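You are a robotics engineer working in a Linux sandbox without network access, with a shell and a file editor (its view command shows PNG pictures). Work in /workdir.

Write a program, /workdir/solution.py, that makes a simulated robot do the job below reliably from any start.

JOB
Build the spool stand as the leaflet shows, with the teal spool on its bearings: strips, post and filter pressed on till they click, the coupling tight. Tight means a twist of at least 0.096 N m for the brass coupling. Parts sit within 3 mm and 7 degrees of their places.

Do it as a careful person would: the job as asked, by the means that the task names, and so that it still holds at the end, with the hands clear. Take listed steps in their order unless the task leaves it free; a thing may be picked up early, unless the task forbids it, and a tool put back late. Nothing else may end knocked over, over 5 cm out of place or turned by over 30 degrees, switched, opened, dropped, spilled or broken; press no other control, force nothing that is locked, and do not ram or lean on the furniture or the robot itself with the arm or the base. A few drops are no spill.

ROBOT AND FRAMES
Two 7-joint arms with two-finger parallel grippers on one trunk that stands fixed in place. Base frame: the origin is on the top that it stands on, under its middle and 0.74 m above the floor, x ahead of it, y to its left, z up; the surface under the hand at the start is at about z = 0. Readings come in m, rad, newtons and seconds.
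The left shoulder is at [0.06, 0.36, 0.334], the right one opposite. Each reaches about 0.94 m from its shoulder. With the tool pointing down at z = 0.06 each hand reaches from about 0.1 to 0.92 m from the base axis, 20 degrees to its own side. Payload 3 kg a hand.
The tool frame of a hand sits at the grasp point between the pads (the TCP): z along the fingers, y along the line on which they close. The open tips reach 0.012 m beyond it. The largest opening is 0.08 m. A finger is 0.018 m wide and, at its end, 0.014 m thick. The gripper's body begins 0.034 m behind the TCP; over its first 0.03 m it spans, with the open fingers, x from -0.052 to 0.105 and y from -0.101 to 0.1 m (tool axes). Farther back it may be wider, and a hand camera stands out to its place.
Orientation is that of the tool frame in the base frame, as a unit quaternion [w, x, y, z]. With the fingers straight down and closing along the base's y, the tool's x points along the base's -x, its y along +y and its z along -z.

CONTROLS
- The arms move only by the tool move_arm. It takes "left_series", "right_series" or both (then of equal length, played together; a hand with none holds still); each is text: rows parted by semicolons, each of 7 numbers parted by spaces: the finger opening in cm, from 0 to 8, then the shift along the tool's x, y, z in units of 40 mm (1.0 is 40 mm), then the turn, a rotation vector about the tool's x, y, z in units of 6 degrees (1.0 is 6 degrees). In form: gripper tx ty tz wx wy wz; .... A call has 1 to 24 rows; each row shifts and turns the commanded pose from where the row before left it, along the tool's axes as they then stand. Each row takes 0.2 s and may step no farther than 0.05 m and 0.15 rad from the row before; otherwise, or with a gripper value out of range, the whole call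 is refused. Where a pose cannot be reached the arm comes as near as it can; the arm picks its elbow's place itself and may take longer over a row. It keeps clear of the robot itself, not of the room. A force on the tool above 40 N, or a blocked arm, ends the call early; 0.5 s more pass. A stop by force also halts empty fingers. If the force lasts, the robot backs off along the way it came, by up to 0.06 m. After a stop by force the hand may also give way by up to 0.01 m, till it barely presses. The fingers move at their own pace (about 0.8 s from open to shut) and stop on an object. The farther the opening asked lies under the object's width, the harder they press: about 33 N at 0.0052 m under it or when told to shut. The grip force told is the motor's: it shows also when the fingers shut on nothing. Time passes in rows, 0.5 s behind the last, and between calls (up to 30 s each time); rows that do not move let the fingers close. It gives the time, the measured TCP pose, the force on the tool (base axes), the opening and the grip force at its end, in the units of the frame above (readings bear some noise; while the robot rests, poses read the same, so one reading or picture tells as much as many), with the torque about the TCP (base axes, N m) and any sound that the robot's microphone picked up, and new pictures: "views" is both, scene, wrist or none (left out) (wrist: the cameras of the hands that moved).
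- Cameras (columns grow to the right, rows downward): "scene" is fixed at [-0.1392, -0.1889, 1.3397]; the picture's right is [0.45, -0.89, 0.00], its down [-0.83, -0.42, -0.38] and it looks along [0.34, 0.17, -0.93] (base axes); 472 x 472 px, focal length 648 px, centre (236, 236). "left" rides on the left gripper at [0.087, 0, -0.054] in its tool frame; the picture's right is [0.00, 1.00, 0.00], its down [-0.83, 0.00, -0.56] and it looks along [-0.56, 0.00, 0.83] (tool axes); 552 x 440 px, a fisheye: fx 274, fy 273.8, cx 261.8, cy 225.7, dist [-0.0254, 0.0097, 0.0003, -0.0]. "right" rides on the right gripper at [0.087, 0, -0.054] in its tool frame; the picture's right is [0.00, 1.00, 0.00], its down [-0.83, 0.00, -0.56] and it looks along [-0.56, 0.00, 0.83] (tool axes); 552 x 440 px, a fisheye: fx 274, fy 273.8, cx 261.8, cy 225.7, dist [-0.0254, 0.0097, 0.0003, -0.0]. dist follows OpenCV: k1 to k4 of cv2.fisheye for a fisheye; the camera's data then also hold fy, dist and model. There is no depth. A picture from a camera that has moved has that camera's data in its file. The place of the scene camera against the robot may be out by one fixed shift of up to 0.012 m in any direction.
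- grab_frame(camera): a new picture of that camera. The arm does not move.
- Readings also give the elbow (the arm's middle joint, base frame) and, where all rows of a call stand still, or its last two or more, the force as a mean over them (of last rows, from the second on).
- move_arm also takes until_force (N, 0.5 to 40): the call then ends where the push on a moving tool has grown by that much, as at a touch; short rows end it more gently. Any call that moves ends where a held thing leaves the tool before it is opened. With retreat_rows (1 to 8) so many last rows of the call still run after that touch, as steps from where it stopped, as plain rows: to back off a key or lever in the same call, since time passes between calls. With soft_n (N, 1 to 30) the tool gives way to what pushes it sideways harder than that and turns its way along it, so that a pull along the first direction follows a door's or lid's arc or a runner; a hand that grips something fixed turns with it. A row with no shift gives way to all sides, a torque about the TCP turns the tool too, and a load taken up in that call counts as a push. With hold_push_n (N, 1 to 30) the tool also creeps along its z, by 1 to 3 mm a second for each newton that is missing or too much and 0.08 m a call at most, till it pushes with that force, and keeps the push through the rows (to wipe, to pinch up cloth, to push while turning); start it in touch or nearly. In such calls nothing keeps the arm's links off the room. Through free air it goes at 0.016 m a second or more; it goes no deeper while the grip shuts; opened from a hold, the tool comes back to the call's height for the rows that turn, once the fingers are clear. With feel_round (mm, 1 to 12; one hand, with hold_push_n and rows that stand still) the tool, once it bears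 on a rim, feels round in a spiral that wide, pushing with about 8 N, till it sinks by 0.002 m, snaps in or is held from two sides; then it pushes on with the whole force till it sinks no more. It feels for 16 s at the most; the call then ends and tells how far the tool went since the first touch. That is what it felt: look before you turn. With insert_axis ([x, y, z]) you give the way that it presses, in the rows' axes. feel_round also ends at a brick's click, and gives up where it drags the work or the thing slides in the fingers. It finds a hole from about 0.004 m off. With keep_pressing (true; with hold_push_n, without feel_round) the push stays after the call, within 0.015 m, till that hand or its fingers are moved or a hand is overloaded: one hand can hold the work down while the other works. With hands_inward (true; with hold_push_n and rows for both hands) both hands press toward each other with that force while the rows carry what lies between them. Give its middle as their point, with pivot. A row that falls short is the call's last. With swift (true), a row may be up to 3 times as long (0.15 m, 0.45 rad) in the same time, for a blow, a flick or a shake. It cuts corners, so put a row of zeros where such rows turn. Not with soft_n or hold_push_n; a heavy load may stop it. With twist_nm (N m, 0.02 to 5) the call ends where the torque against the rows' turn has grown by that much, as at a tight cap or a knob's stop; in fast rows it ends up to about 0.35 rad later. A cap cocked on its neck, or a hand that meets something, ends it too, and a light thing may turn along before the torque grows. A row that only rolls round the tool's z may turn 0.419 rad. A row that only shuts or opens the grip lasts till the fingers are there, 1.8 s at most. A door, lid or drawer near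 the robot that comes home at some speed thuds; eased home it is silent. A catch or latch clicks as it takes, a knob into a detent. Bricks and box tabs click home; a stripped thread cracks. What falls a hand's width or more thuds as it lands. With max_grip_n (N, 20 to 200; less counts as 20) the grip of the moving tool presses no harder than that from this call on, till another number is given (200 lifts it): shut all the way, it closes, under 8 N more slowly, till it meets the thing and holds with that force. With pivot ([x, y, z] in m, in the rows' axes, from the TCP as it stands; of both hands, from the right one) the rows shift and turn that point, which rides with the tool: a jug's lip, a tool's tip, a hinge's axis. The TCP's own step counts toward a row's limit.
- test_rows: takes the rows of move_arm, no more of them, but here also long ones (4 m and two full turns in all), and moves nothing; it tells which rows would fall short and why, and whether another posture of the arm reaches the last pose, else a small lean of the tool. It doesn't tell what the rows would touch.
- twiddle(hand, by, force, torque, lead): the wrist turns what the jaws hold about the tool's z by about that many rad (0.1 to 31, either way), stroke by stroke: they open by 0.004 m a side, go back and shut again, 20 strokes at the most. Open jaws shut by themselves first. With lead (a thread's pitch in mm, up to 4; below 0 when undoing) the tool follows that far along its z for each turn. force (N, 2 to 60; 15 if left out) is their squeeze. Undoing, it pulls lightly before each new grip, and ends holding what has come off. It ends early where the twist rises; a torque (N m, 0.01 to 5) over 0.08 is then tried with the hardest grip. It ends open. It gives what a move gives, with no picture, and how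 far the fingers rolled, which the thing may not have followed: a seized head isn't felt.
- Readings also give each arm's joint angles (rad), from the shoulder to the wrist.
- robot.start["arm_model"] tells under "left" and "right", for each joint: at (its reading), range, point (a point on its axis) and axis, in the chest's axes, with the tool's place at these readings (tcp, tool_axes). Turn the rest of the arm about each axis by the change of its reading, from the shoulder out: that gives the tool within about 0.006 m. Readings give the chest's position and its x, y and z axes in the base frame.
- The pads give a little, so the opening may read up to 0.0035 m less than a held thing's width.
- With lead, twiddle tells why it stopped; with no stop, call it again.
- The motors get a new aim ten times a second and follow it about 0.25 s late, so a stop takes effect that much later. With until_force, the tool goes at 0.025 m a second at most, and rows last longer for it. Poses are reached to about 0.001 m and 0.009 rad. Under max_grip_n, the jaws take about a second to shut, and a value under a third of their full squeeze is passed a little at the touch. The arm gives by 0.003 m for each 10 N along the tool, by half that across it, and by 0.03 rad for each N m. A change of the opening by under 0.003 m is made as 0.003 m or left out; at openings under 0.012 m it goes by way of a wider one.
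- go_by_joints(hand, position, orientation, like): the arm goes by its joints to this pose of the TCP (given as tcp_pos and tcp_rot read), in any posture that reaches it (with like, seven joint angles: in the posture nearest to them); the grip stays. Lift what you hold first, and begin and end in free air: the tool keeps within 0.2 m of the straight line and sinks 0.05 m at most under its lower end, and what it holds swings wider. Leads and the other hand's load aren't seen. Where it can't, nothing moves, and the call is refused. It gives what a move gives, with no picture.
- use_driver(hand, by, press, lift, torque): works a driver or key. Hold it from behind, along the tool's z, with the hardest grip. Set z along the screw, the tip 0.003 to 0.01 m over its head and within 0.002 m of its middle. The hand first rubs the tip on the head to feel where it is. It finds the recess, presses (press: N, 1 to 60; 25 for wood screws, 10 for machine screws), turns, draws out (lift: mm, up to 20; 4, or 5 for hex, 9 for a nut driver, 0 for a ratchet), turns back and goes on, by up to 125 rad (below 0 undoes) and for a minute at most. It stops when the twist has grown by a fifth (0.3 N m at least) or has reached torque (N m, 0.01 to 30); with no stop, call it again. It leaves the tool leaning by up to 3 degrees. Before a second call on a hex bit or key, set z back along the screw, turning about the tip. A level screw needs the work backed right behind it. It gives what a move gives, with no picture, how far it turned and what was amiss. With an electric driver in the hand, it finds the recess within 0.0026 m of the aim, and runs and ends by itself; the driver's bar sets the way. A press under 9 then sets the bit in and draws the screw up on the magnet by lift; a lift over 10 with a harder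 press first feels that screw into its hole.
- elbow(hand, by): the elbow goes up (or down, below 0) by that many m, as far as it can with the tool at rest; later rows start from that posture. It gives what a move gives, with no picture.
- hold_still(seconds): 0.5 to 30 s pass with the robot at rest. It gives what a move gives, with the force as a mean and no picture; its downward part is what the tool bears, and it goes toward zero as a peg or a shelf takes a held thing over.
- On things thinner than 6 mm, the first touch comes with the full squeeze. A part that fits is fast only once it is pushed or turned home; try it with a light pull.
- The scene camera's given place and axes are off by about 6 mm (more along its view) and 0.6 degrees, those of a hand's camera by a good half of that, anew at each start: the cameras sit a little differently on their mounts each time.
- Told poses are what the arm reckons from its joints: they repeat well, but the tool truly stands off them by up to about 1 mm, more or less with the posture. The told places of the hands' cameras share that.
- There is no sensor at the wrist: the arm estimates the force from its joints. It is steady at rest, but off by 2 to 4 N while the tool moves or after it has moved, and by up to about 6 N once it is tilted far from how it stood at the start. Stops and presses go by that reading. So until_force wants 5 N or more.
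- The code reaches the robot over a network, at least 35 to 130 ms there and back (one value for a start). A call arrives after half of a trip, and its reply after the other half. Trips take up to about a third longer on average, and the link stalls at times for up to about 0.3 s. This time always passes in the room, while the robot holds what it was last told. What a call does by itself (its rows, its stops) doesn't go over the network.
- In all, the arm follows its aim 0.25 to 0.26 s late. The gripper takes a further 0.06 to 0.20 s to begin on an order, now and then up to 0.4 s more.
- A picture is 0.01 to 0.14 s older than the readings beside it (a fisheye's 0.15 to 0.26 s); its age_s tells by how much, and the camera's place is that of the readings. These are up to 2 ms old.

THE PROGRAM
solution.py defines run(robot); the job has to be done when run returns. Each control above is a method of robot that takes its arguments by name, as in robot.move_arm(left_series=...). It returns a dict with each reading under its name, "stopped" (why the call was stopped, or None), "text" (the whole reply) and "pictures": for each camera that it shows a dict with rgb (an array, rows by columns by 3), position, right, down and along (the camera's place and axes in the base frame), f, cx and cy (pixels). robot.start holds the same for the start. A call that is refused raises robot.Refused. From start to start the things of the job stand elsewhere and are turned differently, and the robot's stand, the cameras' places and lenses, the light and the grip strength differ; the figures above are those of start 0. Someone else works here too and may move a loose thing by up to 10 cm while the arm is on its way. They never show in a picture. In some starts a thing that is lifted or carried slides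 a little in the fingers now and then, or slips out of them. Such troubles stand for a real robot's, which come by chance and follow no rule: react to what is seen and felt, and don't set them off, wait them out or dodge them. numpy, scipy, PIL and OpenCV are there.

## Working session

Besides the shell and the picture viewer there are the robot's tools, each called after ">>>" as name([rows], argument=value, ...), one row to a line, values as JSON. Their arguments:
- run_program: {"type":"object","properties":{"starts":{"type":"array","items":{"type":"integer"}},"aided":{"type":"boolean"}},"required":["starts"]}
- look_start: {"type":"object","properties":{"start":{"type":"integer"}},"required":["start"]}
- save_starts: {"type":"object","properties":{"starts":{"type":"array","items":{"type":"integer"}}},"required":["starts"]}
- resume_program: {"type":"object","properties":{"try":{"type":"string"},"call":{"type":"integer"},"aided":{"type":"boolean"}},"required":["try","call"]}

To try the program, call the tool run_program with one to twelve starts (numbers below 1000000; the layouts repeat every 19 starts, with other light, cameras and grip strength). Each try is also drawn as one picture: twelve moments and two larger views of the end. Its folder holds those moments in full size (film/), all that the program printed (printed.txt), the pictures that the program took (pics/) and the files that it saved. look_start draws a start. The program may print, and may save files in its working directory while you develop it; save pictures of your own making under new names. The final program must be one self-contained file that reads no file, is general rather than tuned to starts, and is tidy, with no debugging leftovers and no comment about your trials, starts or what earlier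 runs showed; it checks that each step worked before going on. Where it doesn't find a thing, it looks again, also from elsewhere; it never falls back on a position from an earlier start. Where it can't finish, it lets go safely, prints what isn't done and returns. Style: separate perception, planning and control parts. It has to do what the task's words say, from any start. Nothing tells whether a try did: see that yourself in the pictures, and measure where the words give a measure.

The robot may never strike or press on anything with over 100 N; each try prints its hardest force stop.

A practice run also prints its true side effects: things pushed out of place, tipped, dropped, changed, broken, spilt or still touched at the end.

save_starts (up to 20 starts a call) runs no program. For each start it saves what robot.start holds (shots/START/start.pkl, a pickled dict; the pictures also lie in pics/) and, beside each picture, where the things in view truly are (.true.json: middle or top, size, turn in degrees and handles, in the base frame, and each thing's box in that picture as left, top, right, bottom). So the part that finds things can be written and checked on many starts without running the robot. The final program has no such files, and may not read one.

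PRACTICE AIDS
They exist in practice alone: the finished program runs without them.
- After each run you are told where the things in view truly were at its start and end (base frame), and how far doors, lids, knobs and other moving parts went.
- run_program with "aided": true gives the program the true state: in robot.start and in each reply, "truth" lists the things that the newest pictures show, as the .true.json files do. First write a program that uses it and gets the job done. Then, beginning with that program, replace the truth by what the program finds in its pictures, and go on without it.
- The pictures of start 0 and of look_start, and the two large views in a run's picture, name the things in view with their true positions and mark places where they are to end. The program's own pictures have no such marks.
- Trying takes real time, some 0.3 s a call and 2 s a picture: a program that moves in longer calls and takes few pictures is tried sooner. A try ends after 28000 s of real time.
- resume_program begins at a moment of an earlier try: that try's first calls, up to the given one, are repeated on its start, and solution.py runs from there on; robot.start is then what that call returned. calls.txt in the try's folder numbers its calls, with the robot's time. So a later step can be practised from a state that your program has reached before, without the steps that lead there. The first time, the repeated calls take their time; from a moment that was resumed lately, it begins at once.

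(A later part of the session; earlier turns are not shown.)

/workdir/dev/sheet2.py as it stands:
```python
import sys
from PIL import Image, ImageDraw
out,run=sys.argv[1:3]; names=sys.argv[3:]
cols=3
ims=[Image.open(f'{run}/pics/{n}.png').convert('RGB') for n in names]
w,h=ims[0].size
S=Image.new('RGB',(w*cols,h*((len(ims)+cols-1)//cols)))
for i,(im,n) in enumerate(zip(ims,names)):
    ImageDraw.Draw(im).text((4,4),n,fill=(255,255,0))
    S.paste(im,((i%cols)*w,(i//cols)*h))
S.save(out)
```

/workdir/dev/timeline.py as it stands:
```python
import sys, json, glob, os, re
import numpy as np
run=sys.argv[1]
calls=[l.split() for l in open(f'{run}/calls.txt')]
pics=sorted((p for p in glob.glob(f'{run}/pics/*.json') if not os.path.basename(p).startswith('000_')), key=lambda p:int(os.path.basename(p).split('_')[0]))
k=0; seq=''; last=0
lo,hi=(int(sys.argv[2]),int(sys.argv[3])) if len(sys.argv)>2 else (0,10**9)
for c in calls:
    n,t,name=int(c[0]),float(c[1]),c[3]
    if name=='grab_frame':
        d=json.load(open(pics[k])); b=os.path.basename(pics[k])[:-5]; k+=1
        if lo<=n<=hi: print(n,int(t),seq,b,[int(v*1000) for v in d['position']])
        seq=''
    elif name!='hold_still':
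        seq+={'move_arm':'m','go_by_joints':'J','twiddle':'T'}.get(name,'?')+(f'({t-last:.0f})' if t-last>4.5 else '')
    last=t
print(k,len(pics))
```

View /workdir/runs/094_start138/film.png

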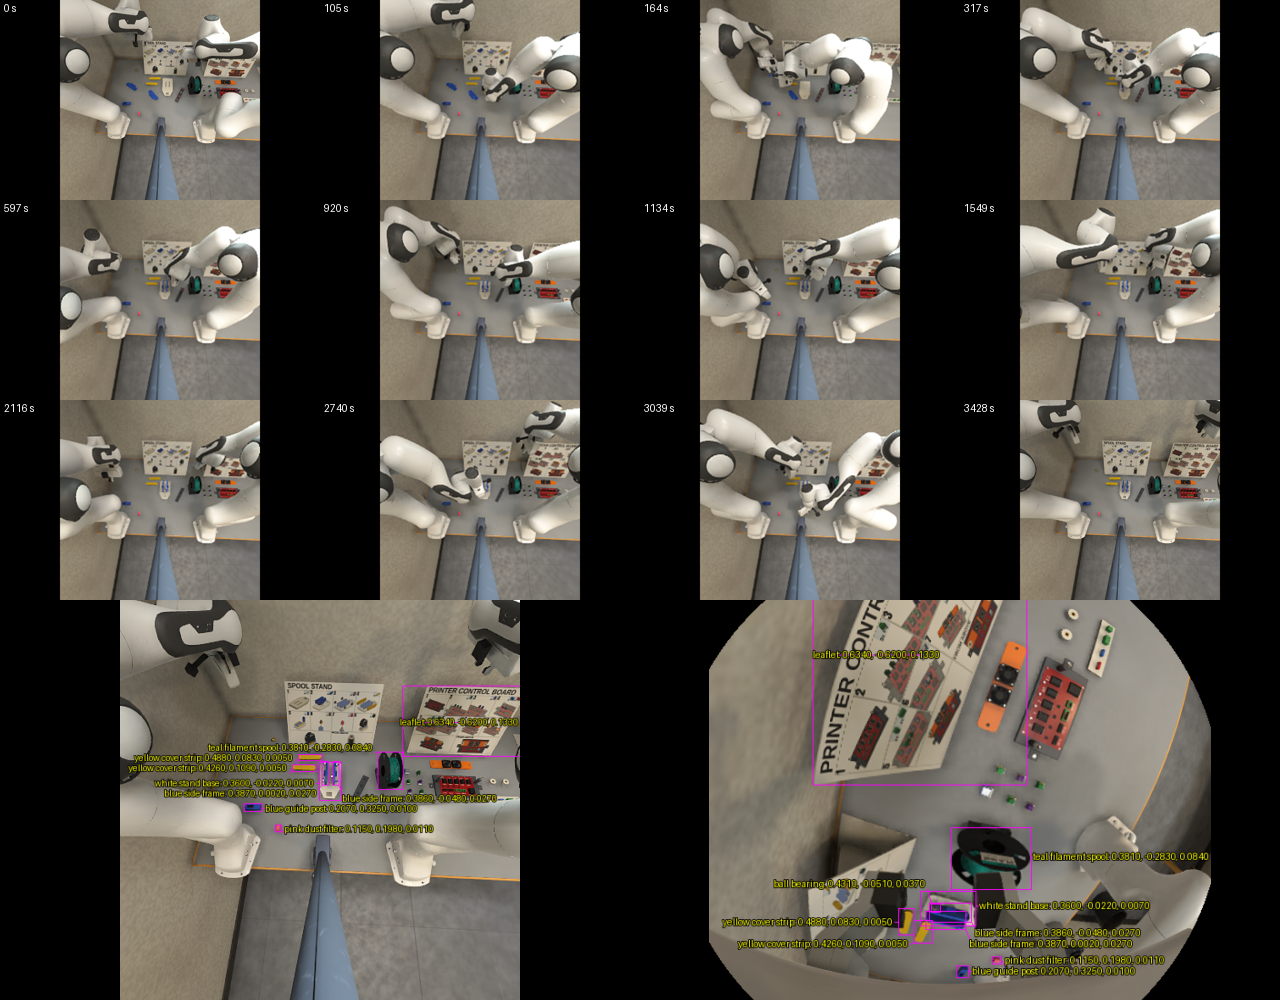

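```bash
cd /workdir; python3 dev/sheet2.py /tmp/a.png runs/094_start138 546_left 555_left 560_left 565_left 569_left 576_right 581_right 588_right 592_right; sed -n 500,512p runs/094_start138/calls.txt; python3 dev/timeline.py runs/094_start138 900 5000 | tail -130
```

```text
500 648.0 s hold_still
501 648.1 s grab_frame
502 649.2 s move_arm
503 651.2 s move_arm
504 652.9 s go_by_joints
505 654.6 s go_by_joints
506 655.9 s move_arm
507 658.5 s go_by_joints
508 659.9 s move_arm
509 661.0 s hold_still
510 661.1 s grab_frame
511 664.8 s go_by_joints
512 666.4 s move_arm
1609 2317 JJm 1698_right [470, 80, 276]
1615 2329 J(6)JJm 1704_left [165, 188, 178]
1620 2336 JJm 1709_left [367, 171, 195]
1624 2342 JJ 1713_left [71, 91, 125]
1628 2348 JJ 1718_left [232, 62, 125]
1634 2358 JJJm 1724_right [294, -162, 228]
1641 2368 JJJJm 1731_right [397, -349, 239]
1647 2376 JJJm 1737_right [212, -29, 239]
1652 2382 JJm 1742_right [397, -349, 239]
1656 2387 Jm 1746_left [486, 172, 186]
1661 2394 JJm 1751_left [584, 368, 196]
1668 2404 mJJJm 1758_left [466, 45, 196]
1674 2414 JJJm 1764_left [590, 332, 161]
1678 2420 Jm 1768_right [522, -436, 276]
1684 2428 JJJm 1774_right [470, -140, 277]
1689 2434 JJm 1779_right [467, -210, 161]
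1696 2444 JJJJm 1786_right [470, -392, 277]
1701 2457 m(8)Jm 1791_left [340, 413, 167]
1705 2464 JJ 1795_left [496, 474, 125]
1710 2474 JJJ 1801_left [450, 302, 146]
1715 2480 JJm 1806_left [301, 357, 146]
1721 2490 JJJm 1812_left [410, 393, 238]
1725 2493 Jm 1816_left [395, 309, 238]
1729 2496 Jm 1820_left [410, 392, 238]
1734 2502 JJm 1825_left [681, 392, 167]
1741 2513 JJJJm 1832_left [521, 474, 126]
1747 2521 JJJm 1838_left [555, 282, 125]
1752 2528 JJm 1843_left [637, 494, 145]
1757 2536 JJm 1848_right [333, -72, 175]
1761 2541 Jm 1852_right [461, -54, 152]
1767 2550 JJJm 1858_right [386, 106, 132]
1773 2561 JJJm 1864_right [266, 16, 152]
1779 2570 mJJm 1870_right [158, -57, 178]
1784 2578 JJJ 1875_right [268, 35, 126]
1790 2586 JJJJ 1881_right [222, -135, 147]
1797 2596 JJJJm 1888_right [91, 20, 146]
1805 2609 mmJJJm 1897_left [416, 274, 145]
1810 2618 JJm 1902_left [416, 70, 145]
1814 2623 JJ 1906_left [294, 171, 145]
1818 2630 JJ 1910_left [502, 172, 146]
1822 2634 Jm 1914_right [481, -406, 228]
1827 2640 JJm 1919_right [588, -198, 196]
1836 2656 mJJJJJm 1928_right [280, -57, 239]
1842 2665 JJJm 1934_right [372, -425, 228]
1848 2676 mJJm 1940_right [469, -102, 228]
1856 2687 mJJJJm 1948_right [500, 162, 238]
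1862 2697 JJJm 1954_right [500, -255, 238]
1868 2704 JJJm 1960_right [470, 79, 276]
1878 2726 J(9)JJJJJJm 1970_left [166, 188, 178]
1885 2736 mJJJm 1977_left [354, 17, 238]
1891 2745 JJJJ 1984_left [71, 90, 125]
1904 2762 JJmmmmJJJJm 2002_left [355, 239, 196]
1910 2773 JJJm 2008_right [366, -266, 277]
1925 2796 JJJJJJJJJJJJm 2023_right [213, -28, 238]
1933 2808 JJJJJm 2031_right [397, -348, 239]
1941 2819 JJJJJm 2039_right [129, -28, 239]
1946 2826 JJm 2044_left [642, 182, 277]
1951 2832 JJm 2049_left [498, 381, 238]
1957 2840 JJJm 2055_left [498, -36, 238]
1964 2848 JJJJm 2062_left [468, 46, 276]
1970 2859 J(6)JJm 2068_right [469, -321, 228]
1978 2869 mJJJJm 2076_right [500, -57, 239]
1984 2878 JJJm 2082_right [469, -393, 196]
1989 2884 JJm 2088_right [470, -140, 277]
1993 2893 J(6)m 2092_left [340, 413, 167]
1997 2899 JJ 2096_left [496, 356, 146]
2002 2905 JJm 2101_left [335, 282, 126]
2009 2915 JJJJJ 2108_left [416, 493, 146]
2015 2923 JJJm 2114_left [410, 392, 238]
2019 2926 Jm 2118_left [410, 392, 238]
2023 2929 Jm 2122_left [410, 392, 238]
2029 2937 JJJm 2128_left [698, 459, 145]
2036 2948 JJJJm 2135_left [636, 290, 146]
2041 2955 mJm 2140_left [378, 392, 238]
2046 2962 JJm 2145_left [601, 494, 146]
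2050 2968 Jm 2149_right [379, -122, 153]
2054 2974 Jm 2153_right [459, 14, 153]
2059 2983 JJm 2158_right [234, -20, 133]
2063 2988 Jm 2162_right [338, 109, 194]
2068 2995 mJm 2167_right [140, 7, 168]
2074 3003 JJJJ 2173_right [250, -113, 146]
2078 3009 JJ 2177_right [268, 36, 126]
2085 3020 JJJJm 2184_right [91, -113, 146]
2090 3026 mJJ 2189_left [502, 172, 146]
2095 3033 JJm 2194_left [376, 298, 125]
2100 3041 JJm 2200_left [462, 62, 126]
2111 3057 mJJJJJJJm 2211_left [279, 129, 125]
2116 3064 JJm 2216_right [397, -287, 229]
2126 3081 mJJJJJJm 2226_right [429, -107, 228]
2134 3093 mJJJJm 2234_right [552, -321, 228]
2139 3099 JJm 2239_right [586, -334, 197]
2144 3105 JJm 2244_right [646, -46, 278]
2150 3113 JJJm 2250_right [469, -174, 196]
2154 3118 Jm 2254_right [471, 79, 277]
2158 3122 Jm 2258_right [468, 9, 162]
2162 3133 J(9)m 2262_left [145, 192, 337]
2168 3141 mJJJ 2268_left [233, 62, 125]
2171 3145 J 2271_left [322, 228, 161]
2179 3159 JJJJJJ 2279_left [72, 90, 125]
2185 3170 JJJm 2285_right [354, -199, 277]
2190 3175 JJm 2290_right [129, -28, 239]
2197 3185 JJJJm 2297_right [397, -348, 239]
2207 3199 JJJJJJJm 2308_right [212, -29, 239]
2212 3205 JJm 2313_left [645, 172, 277]
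2218 3213 JJJm 2319_left [590, 333, 161]
2223 3221 JJJ 2324_left [465, 228, 161]
2232 3234 JJJJJJm 2333_left [520, 2, 277]
2238 3242 JJJm 2339_right [645, -275, 278]
2244 3250 JJJm 2345_right [468, -322, 162]
2248 3255 Jm 2349_right [469, -138, 197]
2254 3264 JJJm 2355_right [499, -474, 238]
2260 3281 J(8)JJJ 2361_left [502, 392, 146]
2265 3288 JJm 2366_left [380, 494, 146]
2273 3300 JJJJJm 2374_left [319, 326, 146]
2279 3309 JJJm 2380_left [518, 349, 126]
2284 3314 JJm 2385_left [409, 392, 238]
2288 3317 Jm 2389_left [395, 310, 238]
2292 3321 Jm 2393_left [409, 392, 238]
2299 3330 JJJJm 2400_left [698, 459, 146]
2304 3337 JJm 2405_left [521, 474, 125]
2313 3349 JJJJJJm 2414_left [636, 290, 146]
2320 3359 JJJJm 2421_left [491, 392, 126]
2326 3367 JJJm 2427_right [414, -112, 153]
2330 3373 Jm 2432_right [264, -58, 153]
2336 3382 JJJm 2438_right [442, 43, 153]
2342 3392 JJJm 2444_right [309, 66, 153]
2347 3403 J(8)Jm 2449_right [302, -22, 175]
2351 3409 Jm 2453_right [377, -98, 169]
2356 3416 JJm 2458_right [473, 17, 143]
442 442
```

View /tmp/a.png

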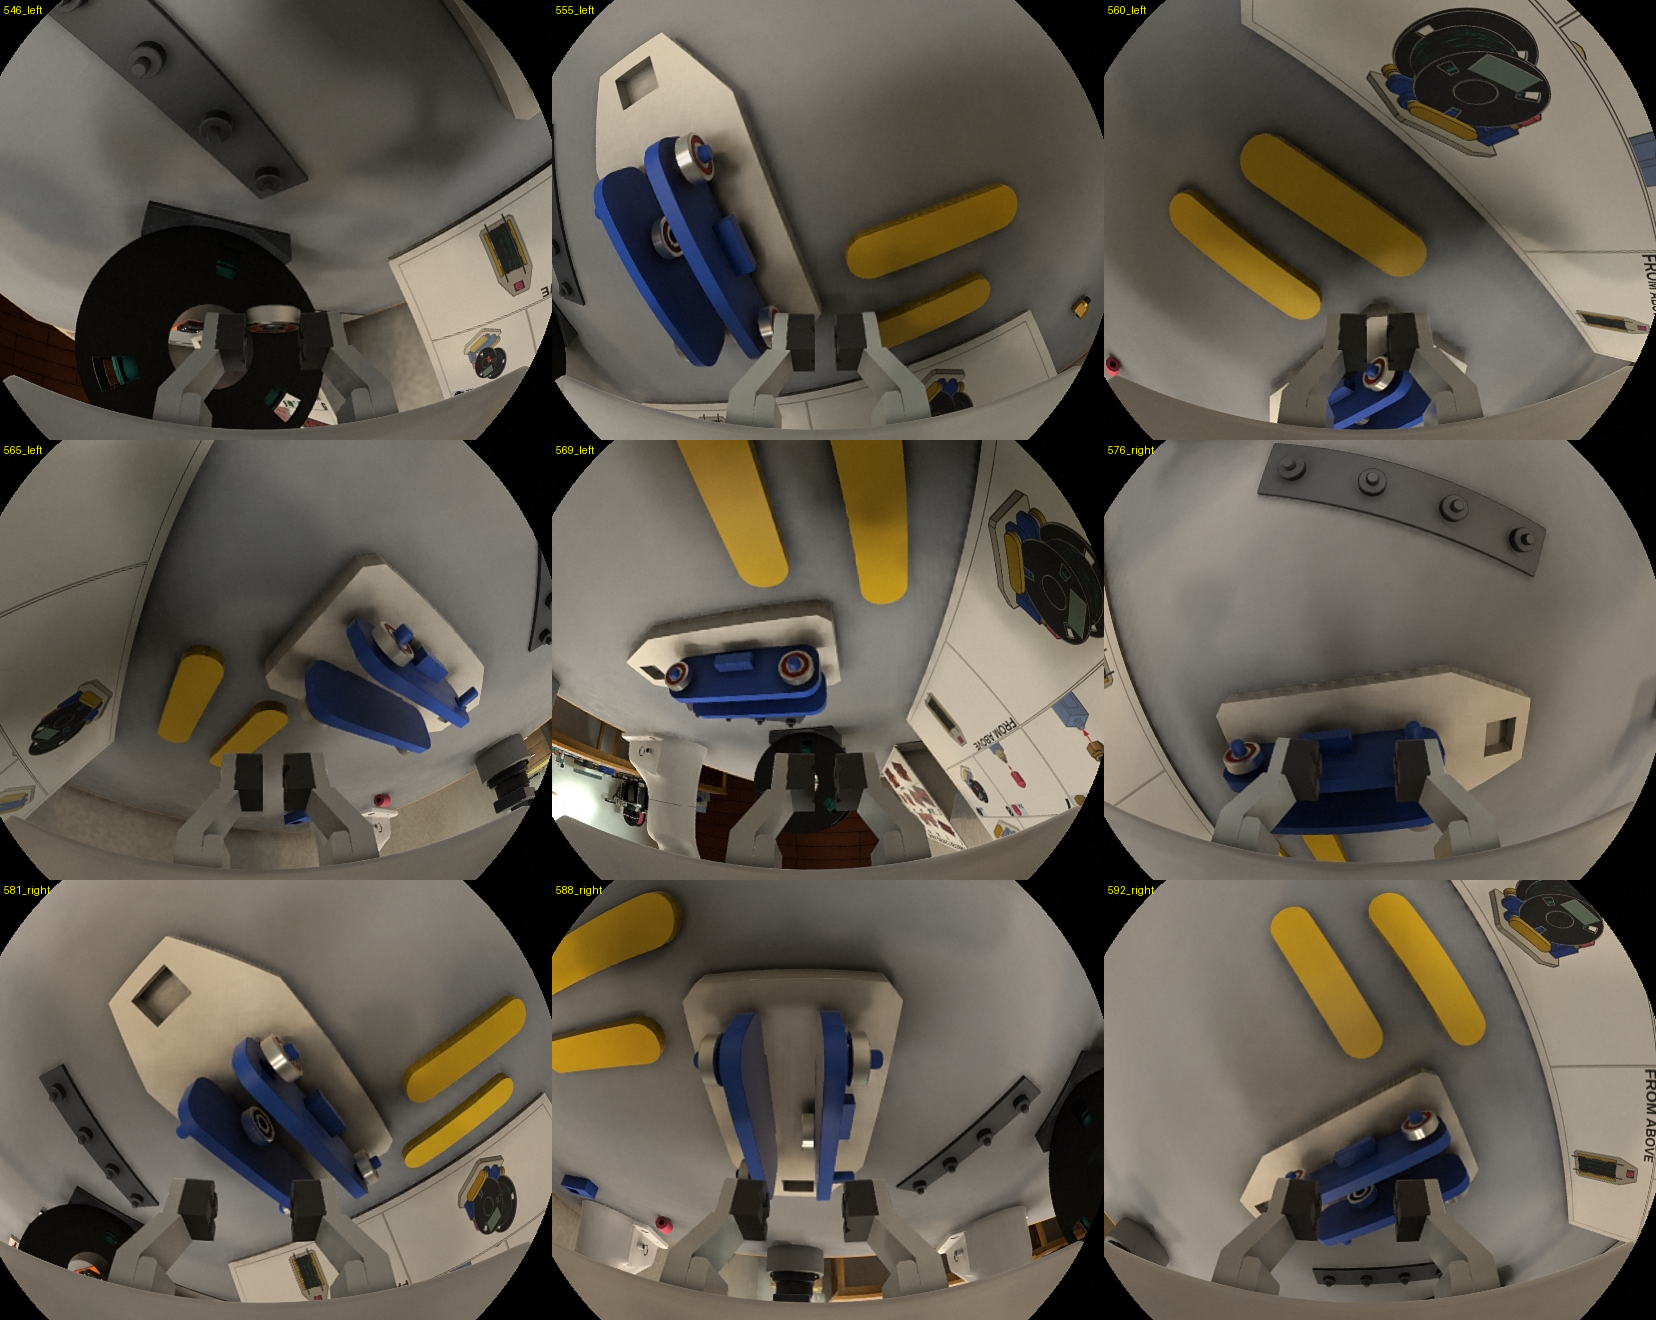

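```bash
cd /workdir; cat dev/load.py; cat dev/src/16_kit.py dev/src/25_find.py dev/src/10_hand.py
```

```text
import glob,pickle,json,time,sys
sys.path.insert(0,'/workdir/dev')
for _f in sorted(glob.glob('/workdir/dev/src/*.py')): exec(compile(open(_f).read(),_f,'exec'))
np.set_printoptions(precision=3,suppress=True,linewidth=170)
from vis import wr,grid,gain
def start(i): return pickle.load(open(f'/workdir/shots/{i}/start.pkl','rb'))
def truth(i):
    out=[]
    for c in ('scene','left','right'):
        for t in json.load(open(f'/workdir/shots/{i}/pics/000_{c}.true.json'))['things']:
            if not any(o['name']==t['name'] and o['centre']==t['centre'] for o in out): out.append(t)
    return out
exec(open('/workdir/dev/dbg.py').read())
def offline(path):
    d=pickle.load(open(path,'rb'))
    class R: start=d['readings']
    crew=Crew(R()); restore_state(crew,d)
    for s,(aim,grip) in d['arms'].items(): crew.arms[s].aim,crew.arms[s].grip=aim,grip
    return crew
def run_views(run, names, spread=(0.4, 0.08)):
    """Views from a run's pics folder; the other hand is taken to be far away."""
    from PIL import Image
    S = []
    for n in names:
        j = json.load(open(f'/workdir/runs/{run}/pics/{n}.json')); j['rgb'] = np.array(Image.open(f'/workdir/runs/{run}/pics/{n}.png').convert('RGB'))
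        side = n.split('_')[1]; cam = pose_of(np.stack([j['right'], j['down'], j['along']], 1), j['position'])
        S.append(dict(pic=j, side=side, tools={side: cam @ inverse(LENS), OTHER[side]: shift(-1, 0, 2)}, openings={s: 0.08 for s in SIDES}))
    return mkviews(S, None, spread)[0]
# The kit, in millimetres. The base's origin is under its middle, with y towards its nose. A frame's origin is on
# its back between the pins, with y towards its top edge; a strip's is on its face with the holes. The other parts
# have z along their axis, from the end that goes on first.
BASE_TOP, SLOT_X, SLOT_Y, SOCKET_Y = 14.0, 16.5, -26.0, 76.0
PIN_X, PIN_TOP, PIN_HEIGHT, PLATE, RIB_TOP = 45.2, 23.8, 38.3, 8.0, 18.0
POST_TOP = 67.8
UPRIGHT, UPSIDE_DOWN, ON_SIDE, ON_OTHER_SIDE = np.eye(4), turn(x=np.pi), turn(x=np.pi / 2), turn(y=np.pi / 2)
ON_PINS = turn(x=153.7 * DEG)       # a frame that lies on the tips of its pins and the edge of its tab

BASE_OUTLINE = np.array([(42, -96), (50, -88), (50, 44), (24, 96), (-24, 96), (-50, 44), (-50, -88), (-42, -96)], float)
BASE_HOLES = [oblong(x - 4.4, x + 4.4, SLOT_Y - 30.4, SLOT_Y + 30.4) for x in (SLOT_X, -SLOT_X)]
BASE_HOLES.append(oblong(-13.4, 13.4, SOCKET_Y - 10.4, SOCKET_Y + 10.4))
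BASE = Shape([(prism(BASE_OUTLINE, 0, BASE_TOP), None)], Boxes.spans((-50, 50, -96, 62, 0, 14), (-38, 38, 62, 96, 0, 14)),
             [(outline, BASE_TOP, UPRIGHT, "white") for outline in [BASE_OUTLINE] + [hole[::-1] for hole in BASE_HOLES]], 3.0)

FRAME = Shape([(prism(oblong(-59, 59, -23.5, 13.5, 11.5), 0, PLATE), "blue"), (prism(oblong(-30, 30, -35, -20), 0, PLATE), "blue"),
               (prism(oblong(-14.4, 14.4, -13.5, -5.9), 4, RIB_TOP), "blue")]
              + [(layers(ring(3.8, x), 4, ring(3.8, x), 22.2, ring(3.1, x), PIN_TOP), "blue") for x in (PIN_X, -PIN_X)]
              + [(prism(ring(5.3, x), 4, 9.5), "blue") for x in (PIN_X, -PIN_X)],
              Boxes.spans((-59, 59, -23.5, 13.5, 0, 8), (-30, 30, -35, -23, 0, 8), (-14, 14, -13.5, -5.5, 8, 18),
                          (41.5, 49.5, -4, 4, 8, 24), (-49.5, -41.5, -4, 4, 8, 24)))

STRIP = Shape([(prism(np.vstack([ring(14, 45), ring(14, -45)]), 0, 9), "yellow")], Boxes.spans((-59, 59, -14, 14, 0, 9)),
              [(ring(3.7, x)[::-1], 0, UPSIDE_DOWN, "yellow") for x in (PIN_X, -PIN_X)])

SEAL = [(outline, 3.5, face, "red") for outline in (ring(8.7), ring(5.9, corners=20)[::-1]) for face in (UPRIGHT, UPSIDE_DOWN)]
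BEARING = Shape([(prism(ring(11), -3.5, 3.5), None)], Boxes.spans((-11, 11, -11, 11, -3.5, 3.5)), SEAL)

POST = Shape([(prism(oblong(-13, 13, -10, 10), 0, POST_TOP), "blue"), (layers(ring(4), 60, ring(4), 75.5, ring(3), 77), "blue")],
             Boxes.spans((-13, 13, -10, 10, 0, POST_TOP), (-4, 4, -4, 4, POST_TOP, 77)),
             [(oblong(-7, 7, 30.6, 59.5)[::-1], 10, turn(z=yaw) @ ON_SIDE, "blue") for yaw in (0, np.pi)], 2.0)

COUPLING = Shape([(prism(ring(9 / np.cos(np.pi / 6), corners=6), 0, 12), "brass"), (prism(ring(7.5), 6, 16), "brass"),
                  (prism(ring(4), 10, 23), "black")], Boxes.spans((-10.4, 10.4, -9, 9, 0, 16), (-4, 4, -4, 4, 16, 23)), spacing=1.2)

FILTER = Shape([(layers(ring(11), 0, ring(11), 22, ring(5), 28), "pink")], Boxes.spans((-11, 11, -11, 11, 0, 28)),
               [(ring(4.8, corners=20)[::-1], 0, UPSIDE_DOWN, "pink")], 1.8)

SPOOL = Shape([(prism(ring(80, corners=72), z, z + 3), "black") for z in (-28, 25)] + [(prism(ring(62, corners=48), -25, 25), "teal")],
              Boxes([turn(z=k * np.pi / 6) for k in range(6)], [(0.08, 0.0215, 0.028)] * 6), spacing=6.0)

LEAFLET_SLOPE = np.arcsin(265 / 297)
LEAFLET = Shape([(prism(oblong(-210, 210, 0, 297), -1, 0), None)], Boxes.spans((-210, 210, 0, 297, -200, 2)),
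                [(oblong(-210, 210, 0, 297), 0, UPRIGHT, "white")], 8.0)


class Kind:
    """A sort of part: how many the kit has, its shape and colour, and the ways in which it can lie (the usual one first)."""

    def __init__(self, name, count, shape, colour, *attitudes):
        self.name, self.count, self.shape, self.colour, self.attitudes = name, count, shape, colour, attitudes
        self.rests = [self.resting(attitude) for attitude in attitudes]

    def resting(self, attitude):
        """The pose in which it lies so on the table, with its middle over the origin."""
        corners = apply(attitude, self.shape.corners)
        low, high = corners.min(0), corners.max(0)
        return shift(*-(low + high)[:2] / 2, -low[2]) @ attitude


KINDS = {kind.name: kind for kind in (
    Kind("base", 1, BASE, "white", UPRIGHT),
    Kind("frame", 2, FRAME, "blue", UPRIGHT, ON_PINS, ON_SIDE, ON_SIDE.T),
    Kind("bearing", 4, BEARING, "red", UPRIGHT, ON_SIDE),
    Kind("strip", 2, STRIP, "yellow", UPRIGHT, UPSIDE_DOWN, ON_SIDE),
    Kind("post", 1, POST, "blue", ON_SIDE, ON_OTHER_SIDE, UPRIGHT),
    Kind("coupling", 1, COUPLING, "brass", ON_SIDE, UPRIGHT, UPSIDE_DOWN),
    Kind("filter", 1, FILTER, "pink", ON_SIDE, UPRIGHT, UPSIDE_DOWN),
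    Kind("spool", 1, SPOOL, "teal", ON_SIDE))}
KINDS["bearing"].rests[:0] = shift(z=0.0145), shift(z=0.0075)                   # on a peg of the holder, and on its plate
KINDS["spool"].rests.insert(0, shift(z=0.004) @ KINDS["spool"].rests[0])        # on its chock


# ======================================================================================
# Perception: finding things
# ======================================================================================

LYING = (6, 6, 0.5, 0.1, 0.1, 8)                # the spread of a thing on the table
RESTING = (0.7, 0.7, 0.4, 0.05, 0.05, 0.4)      # of one that has just been seen from nearly the same place
NUDGED = (15, 15, 0.5, 0.1, 0.1, 10)            # of one that has been pushed
LEANING = (8, 8, 6, 9, 9, 9)                    # and of one that leans on another


def patches(view, colour, known):
    """The pixels of each patch of that colour, without those of the known bodies that have it."""
    taken = np.zeros(view.size[::-1], np.uint8)
    for body in known:
        points = apply(body.pose(view.tools), body.shape.points)
        if COLOURS.index(colour) in body.shape.colours and view.shows(points).any():
            cv2.fillConvexPoly(taken, cv2.convexHull(view.project(points).round().astype(np.int32)), 1)
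    for mask in view.masks(colour):
        mask = mask & ~cv2.dilate(taken, np.ones((5, 5)))
        _, labels, stats, _ = cv2.connectedComponentsWithStats(cv2.morphologyEx(mask, cv2.MORPH_CLOSE, np.ones((3, 3))))
        for label in np.nonzero(stats[1:, cv2.CC_STAT_AREA] >= 20)[0] + 1:
            x, y, width, depth, area = stats[label]
            yield np.argwhere(labels[y:y + depth, x:x + width] == label)[::1 + area // 600, ::-1] + (x, y)


def blobs(view, kind, rest, known):
    """Patches of the kind's colour and size: for each, its points on the level of the part's upper half."""
    corners = apply(rest, kind.shape.corners)
    size = np.ptp(corners, axis=0)
    height = corners[:, 2].min() + 0.7 * size[2]
    for pixels in patches(view, kind.colour, known):
        points = view.on_level(pixels, height)
        if np.linalg.norm(points.mean(0)[:2] - view.camera[:2, 3]) < 1.3 * (view.camera[2, 3] - height):
            _, sides, _ = cv2.minAreaRect(points[:, :2].astype(np.float32))
            slack = 0.6 * size[2] + 6 * MM
            if all(0.55 * wanted < seen < 1.15 * wanted + slack for seen, wanted in zip(sorted(sides), sorted(size[:2]))):
                yield points


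def covered(view, body, points):
    """The share of the points that lie, as the camera sees them, on the body."""
    local = inverse(body.pose(view.tools))
    return np.isfinite(body.shape.hits(apply(local, view.camera[:3, 3]), apply(local, points)).min(1)).mean()


def poses_on_blob(view, kind, rest, points):
    """First guesses of how a part lies whose patch has these points."""
    shape, (centre, sides, angle) = kind.shape, cv2.minAreaRect(points[:, :2].astype(np.float32))
    size = np.ptp(apply(rest, shape.corners), axis=0)[:2]
    yaw = angle * DEG + (np.argmax(sides) - np.argmax(size)) * np.pi / 2
    long = size.max() > max(1.8 * size.min(), 0.03)
    for spin in spins(2 if long else 1 if np.ptp(size) < 0.1 * MM else 8):
        pose = shift(*centre) @ turn(z=yaw) @ spin @ rest
        index, _ = shape.edges_seen_from(apply(inverse(pose), view.camera[:3, 3]))
        outline = apply(pose, shape.points[index[shape.colours[index] == COLOURS.index(kind.colour)]])
        if len(outline):
            middle, _, _ = cv2.minAreaRect(view.on_level(view.project(outline), points[0, 2])[:, :2].astype(np.float32))
            yield shift(*np.subtract(centre, middle)) @ pose


def candidates(kind, views, rest, known):
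    """Bodies that lie so and match a patch in one view, each with that view and the patch's points."""
    seen = [(view, points) for view in map(View.steadied, views) for points in blobs(view, kind, rest, known)]
    tried = []
    for view, points in sorted(seen, key=lambda one: np.linalg.norm(one[1].mean(0) - one[0].camera[:3, 3])):
        if sum(np.linalg.norm(points.mean(0) - middle) < 0.6 * kind.shape.radius for middle in tried) >= 2:
            continue
        tried.append(points.mean(0))
        span = kind.shape.radius / np.linalg.norm(points.mean(0) - view.camera[:3, 3]) * view.focal[0]
        trials = []
        for pose in poses_on_blob(view, kind, rest, points):
            body = Body(kind.shape, pose, (10, 10, 0.5, 0.1, 0.1, 20))
            edges = fit([view], [body], known, np.clip(span * np.array([0.3, 0.2, 0.1, 0.03]), 2, 16))
            trials.append((agreement(edges, body) + covered(view, body, points), body))
        trials = [body for score, body in sorted(trials, key=lambda trial: -trial[0]) if score > 1.15]
        other_way_round = [body for body in trials if apart(body.pose(), trials[0].pose())[1] > 2.6]
        yield from ((body, view, points) for body in trials[:1] + other_way_round[:1])


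def find(kind, views, known=(), rests=None, leaning=False):
    """What may be parts of this kind, as (score, body), the likeliest first. Leaning parts need only lie near one of the rests."""
    found = []
    for rest in rests or kind.rests[:1]:
        for body, view, points in candidates(kind, views, rest, known):
            cameras = [other.steadied(0.7, 0.1) if rests else other.steadied(3, 0.4) for other in views]
            edges = fit(cameras, [body.doubt(*LEANING) if leaning else body], known, (14, 10, 7) * leaning + (4, 2.5, 2))
            found.append((agreement(edges, body) + covered(view, body, points) / 2 - 0.5 - 0.1 * leaning, body))
    return sorted(found, key=lambda one: -one[0])


def find_spool(views, rest):
    """The spool that stands so, as (score, body). As its flanges hide some of the teal, it is sought all round each patch."""
    middles = [points.mean(0)[:2] for view in views for points in blobs(view, KINDS["spool"], rest, ())]
    found = []
    for middle, step, yaw in itertools.product(middles[:2], (0, 0.025, -0.025), np.arange(6) * 30 * DEG):
        body = Body(SPOOL, shift(*middle) @ turn(z=yaw) @ shift(y=step) @ rest)
        for reaches in ((36, 28, 20), (20, 14, 10), (7, 4, 2.5, 2)):
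            edges = fit([view.steadied(3, 0.4) for view in views], [body.doubt(25, 25, 0.5, 0.1, 0.1, 25)], (), reaches)
        found.append((agreement(edges, body), body))
    return max(found, key=lambda one: one[0], default=(0, None))


def turn_round(views, body, others):
    """Turns a lying body over, or end for end, if the views bear that out much better; tells whether they do."""
    views, middle, others = [view.steadied() for view in views], body.shape.middle, [one for one in others if one is not body]
    twin = Body(body.shape, body.pose() @ shift(*middle) @ UPSIDE_DOWN @ shift(*-middle), NUDGED)
    marks = [np.concatenate([e.agreeing() for e in fit(views, [one], others, reaches)] + [np.zeros(1)])
             for one, reaches in ((body, (2,)), (twin, (36, 24, 16, 10, 6, 3, 2)))]
    before, after = ((2 * agreeing - 1).sum() / max(map(len, marks)) for agreeing in marks)
    if after > before + 0.2:
        body.place = twin.place
    return body.place is twin.place


def label_side(views, spool):
    """Whether the spool's label is on the face towards which its axis points (1) or on the other (-1)."""
    best, side = 0, 1
    for view, face in itertools.product(views, (1, -1)):
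        points = apply(spool.pose(), layers(ring(36), 28 * face, ring(44), 28 * face, ring(52), 28 * face) * MM)
        facing = face * unit(view.camera[:3, 3] - spool.middle()) @ spool.pose()[:3, 2] * view.shows(points).mean() ** 4
        if facing > best:
            bright = view.sample(view.brightness, view.project(points)[None]) > 0.6
            best, side = facing, face if bright.mean() > 0.06 else -face
    return side


def find_table_edges(views):
    """The y of the table's left edge and the x of its far edge, from the orange band; None where it is not seen."""
    points = []
    for view in views:
        mask = view.masks("orange")[0].astype(np.uint8)
        thin = mask & ~cv2.dilate(cv2.morphologyEx(mask, cv2.MORPH_OPEN, np.ones((9, 9))), np.ones((5, 5)))
        points.append(view.on_level(np.argwhere(thin)[:, ::-1], 0)[:, :2])
    points = np.vstack(points)
    edges = []
    for axis, least in ((1, 0.42), (0, 0.6)):
        kept = points[(points[:, axis] > least) & (np.abs(points) < 1.3).all(1)]
        places = np.arange(least, 1.3, 0.004)
        lengths = [len(np.unique((kept[np.abs(kept[:, axis] - place) < 0.008, 1 - axis] / 0.01).round())) for place in places]
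        near = kept[np.abs(kept[:, axis] - places[np.argmax(lengths)]) < 0.012, axis]
        edges.append(np.median(near) if max(lengths) >= 12 else None)
    return edges


def find_leaflet(views, far_edge, beside):
    """The leaning leaflet that stands before the far edge, within 0.25 m of that y; as (score, body)."""
    attitude = turn(z=-np.pi / 2) @ turn(x=LEAFLET_SLOPE)
    places = np.array([(x, y, 0) for x in far_edge - np.arange(0.17, 0.28, 0.006) for y in beside + np.arange(-0.25, 0.25, 0.008)])
    low = LEAFLET.points[:, 1] < 0.15
    points = apply(attitude, LEAFLET.points[low]) + places[:, None]
    outward = 0.008 * LEAFLET.others[low] @ attitude[:3, :3].T
    scores = np.zeros(len(places))
    for view in views:
        inner, outer = (view.sample(view.key("white") + 2 * view.key("brass"), view.project(points + s * outward)) for s in (-1, 1))
        scores += (np.clip(inner - outer, -0.2, 0.4) * view.shows(points.reshape(-1, 3)).reshape(inner.shape)).sum(1)
    body = Body(LEAFLET, shift(*places[np.argmax(scores)]) @ attitude, (10, 10, 0.5, 0.1, 0.1, 4))
    return agreement(fit([view.steadied(2, 0.3) for view in views], [body], (), (10, 6, 4, 2)), body), body


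# ======================================================================================
# Shapes of the hand and of the kit
# ======================================================================================

TIP = 0.012             # how far the fingers reach beyond the TCP
LENS = from_axes((-0.8262, 0, -0.5634), (-0.5634, 0, 0.8262), (0.087, 0, -0.054))   # camera in the tool frame
DOWN = turn(y=np.pi)    # fingers down, camera towards the robot

GRIPPER = Boxes.spans((-20, 20, -102, 102, -60, -34), (-23, 23, -102, 102, -100, -60), (-31, 31, -55, 55, -104, -55))
CAMERA = Boxes.spans((-22, 22, -10, 24, -26, 1)).moved(LENS) + Boxes.spans((25, 85, -12, 12, -125, -85))
PALM = GRIPPER + CAMERA + Boxes.spans((-52.5, 0, -18, 18, -100, -46))


def finger_boxes(opening):
    half = opening / 2 / MM
    return Boxes.spans(*[span for s in (1, -1) for span in (
        (-9, 9, s * half, s * (half + 14.5), -9, 12), (-10.5, 10.5, s * half, s * (half + 26), -34, -9))])


WRIST = Boxes.spans((-48, 48, -48, 48, -260, -100))


def finger_shadows(opening):
    """What the fingers hide, with a little to spare."""
    return finger_boxes(opening).grown(0.5 * MM)
```

```bash
cd /workdir; cat dev/src/45_grasps.py; cat dev/src/15_shapes.py
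```

```text
# ======================================================================================
# Planning: grasps and seats
# ======================================================================================

X, Y, Z = np.eye(3)


class Grasp:
    """Where the tool is in a part's own frame, how wide the part is there, and how far the fingers open for it."""

    def __init__(self, tip, approach, camera, width, tilt=0.0, spare=8.0):
        """tip: the deepest point of the finger tips, in mm. A tilt above zero, in degrees, raises the camera."""
        raised = 9 * MM * abs(np.sin(tilt * DEG))
        square = from_axes(np.cross(approach, camera), approach, np.multiply(tip, MM))
        self.pose = square @ shift(z=-raised) @ turn(y=tilt * DEG) @ shift(z=-TIP)
        self.width, self.opening, self.tilt, self.camera = width * MM, min(width + spare, 80) * MM, tilt, camera
        self.settled = self                             # the grasp that it becomes as the fingers shut
        self.risk = max(abs(tilt) - 24, 0) / 20         # a cost for how little of the pads it uses

    def hand(self, opening):
        return (PALM + WRIST + finger_boxes(opening)).moved(self.pose)


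def either_way(tip, approach, camera, width, skew=0, tilts=(0, 20, -20, -28, 40), spare=8):
    """The grasp with the camera on either side, at several tilts, and turned about the approach by up to skew degrees."""
    grasps = []
    for s, tilt in itertools.product((1, -1), tilts):
        square = Grasp(tip, approach, s * camera, width, tilt, spare)
        grasps.append(square)
        for angle in [sign * angle * DEG for sign in (1, -1) for angle in range(12, skew + 1, 12)]:
            across = (width + 20 * abs(np.sin(angle))) / np.cos(angle)
            grasps.append(Grasp(tip, approach, apply(turn(*approach * angle), s * camera), width, tilt, across - width + spare))
            grasps[-1].settled, grasps[-1].risk = square, square.risk + 3 * abs(angle) * (1 + 3 * square.risk)
    return grasps


def spins(count):
    return [turn(z=2 * np.pi * k / count) for k in range(count)]


class Handling:
    """The grasps of a kind of part, and the turns that leave it the same.

    A hold is one with which it can be fitted, and a pick one from which the other hand can take it with a hold.
    A spare grasp only serves to lift it to another place, and a slide to move it there on the table.
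    """

    def __init__(self, symmetries, holds, picks=(), spares=(), slides=()):
        self.symmetries, self.holds = symmetries, holds
        self.picks, self.spares, self.slides = list(picks), list(spares), list(slides)


def room_between(pick, hold, tool=None, slack=0.0):
    """The room between the bodies of two hands on one part; none if their fingers meet. tool: where the pick truly is."""
    giver = pick.hand(pick.opening).moved(np.eye(4) if tool is None else tool @ inverse(pick.pose))
    gaps = giver.gaps(hold.hand(hold.opening))
    room = min(gaps[:-4].min(), gaps[:, :-4].min())
    return room if gaps.min() + slack > 1.5 * MM and room + slack > 6 * MM else 0


STROKE = np.pi / 3      # by how much the coupling is turned at a time
STRIP_PITCH = 6.5       # by how many degrees a strip is held up at one end while its other end goes on

HANDLING = {
    "base": Handling([UPRIGHT], [], slides=either_way((0, 91.2, 6.5), -Z, X, 9.6, tilts=(0, 12, -12), spare=6)
                     + [grasp for y in (15, 48, -75) for grasp in either_way((0, y, BASE_TOP), -Z, Y, 0, tilts=(0, -20), spare=56)]),
    "frame": Handling([UPRIGHT], [Grasp((0, 1, 4), -Y, s * X, 8, tilt, 7) for s in (1, -1) for tilt in (0, 15, -15)],
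                      [Grasp((0, -9.5, 9.5), -Z, -Y, 28, tilt) for tilt in (-10, -20, -30)]
                      + either_way((0, -38, 5.3), -ON_PINS[2, :3], ON_PINS[1, :3], 60, tilts=(0, -15, -28, 20))
                      + either_way((0, -21, 4), Y, X, 8, tilts=(0, 20)),
                      either_way((0, -9.5, 9.5), -Z, Y, 28, 12, (0, 20, -20)) + either_way((0, -10.75, 1.2), -Z, X, 48.5, 12)),
    "bearing": Handling([spin @ face for face in (UPRIGHT, UPSIDE_DOWN) for spin in spins(12)],
                        [Grasp((0, -10, -4.8), -Y, -Z, 22, tilt, 6) for tilt in (-20, -30)],
                        [Grasp((0, 0, -2.7), -Z, s * X, 22, tilt, 6) for s in (1, -1) for tilt in (0, -12, -24)],
                        [Grasp(offset * way - 2.7 * Z, -Z, way, 22, tilt) for tilt, offset in ((20, 0), (35, 3), (48, 5))
                         for way in (X, apply(turn(z=15 * DEG), X))]),
    "strip": Handling(spins(2), [Grasp((end * 42, 6.5, 4.5), -Y, s * end * X, 9, -s * (lean + STRIP_PITCH), 7)
                                 for end in (1, -1) for s in (1, -1) for lean in (0, 12, 24)],
                      [Grasp((s * x, 0, 4.5 - 3.3 * up), -up * Z, s * X, 28, tilt)
                       for s in (1, -1) for x in (0, 30) for tilt in (0, -15, -28) for up in (1, -1)],
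                      [grasp for x in (0, 30) for up in (1, -1)
                       for grasp in either_way((x, 0, 4.5 - 3.3 * up), -up * Z, X, 28, tilts=(0, 20, 35))],
                      [Grasp((0, 0, 4.5 + 4.5 * up), -up * Z, Y, 0, tilt, 50) for tilt in (0, -15, 15) for up in (1, -1)]),
    "post": Handling(spins(2), [Grasp((0, 0, 52), -Z, s * X, 20, tilt) for s in (1, -1) for tilt in (0, 15)],
                     [Grasp(24 * Z - 7 * up, -up, -Z, width, tilt) for tilt in (0, -15, -28) for up, width in ((Y, 26), (X, 20))],
                     [grasp for z in (20, 56) for up, width in ((Y, 26), (X, 20))
                      for grasp in either_way(z * Z - 7 * up, -up, Z, width, 36)]),
    "coupling": Handling(spins(6), [Grasp((0, 0, 6.5), -Z, X, 18)],
                         [Grasp((0, -7, -4), -Y, -Z, 20.8, tilt) for tilt in (-10, -20)] + [Grasp((0, 0, 4.5), Z, X, 18, 20)],
                         either_way((0, -7, 7), -Y, Z, 20.8, 24) + either_way((0, -7, 11.5), -Y, X, 23, 12)),
    "filter": Handling(spins(12), [Grasp((0, 0, 12), -Z, X, 22)],
                       [Grasp((0, -8, 0), -Y, -Z, 22, tilt) for tilt in (-10, -20)] + [Grasp((0, 0, 10), Z, X, 22, 30)],
                       either_way((0, -8, 11), -Y, Z, 22, 24) + either_way((0, -8, 14), -Y, X, 28, 12)),
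    "spool": Handling([UPRIGHT], [Grasp((0, 46, 0), -Y, s * X, 56, tilt, 16) for s in (1, -1) for tilt in (0, 20)]),
}


def strip_end(hold):
    """The end of the strip at which a hold is."""
    return np.sign(hold.pose[0, 3])


def pinches(end):
    """Grasps, in a frame's axes, that take frame and strip together over the pin at that end."""
    grasps = []
    for s, lean in itertools.product((1, -1), (20, 30, 42, 52)):
        grasps.append(Grasp((0, 0, 0), -Y, s * end * X, 27, -s * lean, 14))
        grasps[-1].pose = shift(end * 43 * MM, 2 * MM, 15 * MM) @ pose_of(grasps[-1].pose[:3, :3]) @ shift(z=-3 * MM)
    return grasps


def over_strip(hold, height, out):
    """The tool, in a frame's axes, over the end of the strip that was held; height of its tips and place across in mm."""
    end = strip_end(hold)
    tilt = np.sign(hold.tilt) * max(abs(hold.tilt), 12)
    return Grasp((end * 38, height, out), -Y, hold.camera, 27, tilt).pose


class Seat:
    """Where a part belongs on its carrier, and the way there: offsets in the carrier's axes, in mm, the farthest first."""

    def __init__(self, step, carrier, pose, *way):
        self.step, self.name, self.carrier, self.pose, self.way = step, step[0], carrier, pose, np.array(way) * MM

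    def at(self, offset=(0, 0, 0)):
        """The part's pose in the base frame when it stands off its place by that much."""
        return self.carrier.pose() @ shift(*offset) @ self.pose


# The leaflet's steps: the kind of part, and where there are several, the side of the base and the end of the frame.
STEPS = ([("frame", side) for side in (1, -1)] + [("bearing", side, end) for side in (1, -1) for end in (1, -1)]
         + [("strip", side) for side in (1, -1)] + [("post",), ("coupling",), ("filter",), ("spool",)])


def seat_of(cell, step):
    """The seat of a step whose carrier is in place."""
    name, side, end = (*step, 0, 0)[:3]
    if name == "frame":
        attitude = turn(z=np.pi * (side < 0)) @ from_axes(Z, X, ((SLOT_X - PLATE / 2) * MM, 0, PIN_HEIGHT * MM))
        return Seat(step, cell.base, shift(y=SLOT_Y * MM) @ attitude, (0, 0, 70), (0, 0, 0))
    if name == "bearing":
        pose = shift(end * PIN_X * MM, 0, 13 * MM) @ turn(y=np.pi)
        return Seat(step, cell.fitted["frame", side], pose, (0, 50, 19), (0, 0, 19), (0, 0, 0))
    if name == "strip":
        return Seat(step, cell.fitted["frame", side], shift(z=RIB_TOP * MM), (0, 55, 14), (0, 0, 12), (0, 0, 6))
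    if name == "post":
        return Seat(step, cell.base, shift(0, SOCKET_Y * MM, 3.5 * MM), (0, 0, 65), (0, 0, 0))
    if name == "coupling":
        return Seat(step, cell.fitted["post",], shift(z=POST_TOP * MM), (0, 0, 50), (0, 0, 0))
    if name == "filter":
        return Seat(step, cell.fitted["coupling",], shift(z=16 * MM), (0, 0, 45), (0, 0, 0))
    return Seat(step, cell.base, shift(0, SLOT_Y * MM, 116 * MM) @ from_axes(Z, X), (0, 0, 55), (0, 0, 0))


def pitched(hold):
    """The turn of a strip about its far hole that lifts the end which is held."""
    end = strip_end(hold)
    return shift(-end * PIN_X * MM) @ turn(z=end * STRIP_PITCH * DEG) @ shift(end * PIN_X * MM)


# For each colour, the weights of red, green and blue whose sum is high on it and low on its surroundings.
KEYS = {"blue": (-0.6, -0.4, 1), "yellow": (0.5, 0.5, -1), "pink": (1, -0.8, -0.2), "brass": (0.8, 0.2, -1),
        "red": (1, -0.6, -0.4), "teal": (-1, 0.6, 0.4), "white": (0.4, 0.35, 0.25), "black": (-0.4, -0.35, -0.25)}
COLOURS = list(KEYS)


def ring(radius, x=0.0, y=0.0, corners=28):
    angles = np.arange(corners) * 2 * np.pi / corners
    return np.c_[x + radius * np.cos(angles), y + radius * np.sin(angles)]


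def oblong(x0, x1, y0, y1, radius=0.0):
    """A rectangle with round corners, anticlockwise."""
    angles = np.linspace(0, np.pi / 2, 7 if radius else 1)
    centres = [(x1 - radius, y1 - radius), (x0 + radius, y1 - radius), (x0 + radius, y0 + radius), (x1 - radius, y0 + radius)]
    return np.array([(x + radius * np.cos(a + k * np.pi / 2), y + radius * np.sin(a + k * np.pi / 2))
                     for k, (x, y) in enumerate(centres) for a in angles])


def layers(*pairs):
    """The corners of outlines at their heights: outline, z, outline, z, ..."""
    return np.vstack([np.c_[outline, np.full(len(outline), z)] for outline, z in zip(pairs[::2], pairs[1::2])])


def prism(outline, z0, z1):
    return layers(outline, z0, outline, z1)


class Shape:
    """A thing as convex pieces, with points on its edges for the camera and boxes for the planner."""

    def __init__(self, pieces, boxes, marks=(), spacing=2.5):
        """pieces: (corners, colour or None); marks: (outline with its colour to the left, its z, how it is turned, colour); in mm."""
        self.boxes = boxes
        self.planes, self.piece_colours, samples = [], [], []
        for corners, colour in pieces:
            hull = ConvexHull(corners)
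            self.planes.append(np.unique(hull.equations.round(5), axis=0) * (1, 1, 1, MM))
            self.piece_colours.append(COLOURS.index(colour) if colour else -1)
            for face, slot in itertools.product(range(len(hull.simplices)) if colour else (), range(3)):
                other = hull.neighbors[face, slot]
                one, two = hull.equations[[face, other], :3]
                if face < other and one @ two < 0.9999:
                    a, b = corners[np.delete(hull.simplices[face], slot)]
                    samples += [(*p, *unit(b - a), *one, *two, COLOURS.index(colour), 0) for p in self.along(a, b, spacing)]
        for outline, z, attitude, colour in marks:
            corners, facing = apply(attitude, layers(outline, z)), attitude[:3, 2]
            for a, b in zip(corners, np.roll(corners, -1, 0)):
                outward = np.cross(unit(b - a), facing)
                samples += [(*p, *unit(b - a), *facing, *outward, COLOURS.index(colour), 1) for p in self.along(a, b, spacing)]
        samples = np.array(samples)
        self.points, self.tangents = samples[:, :3] * MM, samples[:, 3:6]
        self.faces, self.others = samples[:, 6:9], samples[:, 9:12]
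        self.colours, self.is_mark = samples[:, 12].astype(int), samples[:, 13] > 0
        self.corners = np.vstack([corners for corners, _ in pieces]) * MM
        self.middle = (self.corners.min(0) + self.corners.max(0)) / 2
        self.core = pieces[0][0].mean(0) * MM       # the middle of the main piece
        self.radius = np.linalg.norm(self.corners - self.middle, axis=1).max()

    @staticmethod
    def along(a, b, spacing):
        count = max(1, int(np.linalg.norm(b - a) / spacing))
        return a + (np.arange(count)[:, None] + 0.5) / count * (b - a)

    def edges_seen_from(self, eye):
        """The points on the outline and on the marks that face the eye, with their outward directions."""
        rays = unit(eye - self.points)
        one, two = (rays * self.faces).sum(1), (rays * self.others).sum(1)
        flattest = np.where(self.colours == COLOURS.index("red"), 0.3, 0.12)     # a bearing's seal is sunk
        index = np.nonzero(np.where(self.is_mark, one > flattest, one * two < 0))[0]
        across = unit(np.cross(self.tangents[index], rays[index]))
        side = self.others[index] + self.faces[index] * ~self.is_mark[index, None]
        return index, across * np.sign((across * side).sum(1))[:, None]

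    def hits(self, eye, points):
        """Where the ray from the eye through each point enters each piece (1 at the point, infinite for a miss)."""
        out = np.full((len(points), len(self.planes)), np.inf)
        rays = points - eye
        near = np.linalg.norm(np.cross(unit(rays), self.middle - eye), axis=1) < self.radius
        for index, planes in enumerate(self.planes if near.any() else ()):
            slopes = rays[near] @ planes[:, :3].T + 1e-15
            at = -(planes[:, :3] @ eye + planes[:, 3]) / slopes
            enter, leave = np.where(slopes < 0, at, -np.inf).max(1), np.where(slopes > 0, at, np.inf).min(1)
            out[near, index] = np.where((enter < leave) & (enter > 0), enter, np.inf)
        return out
```

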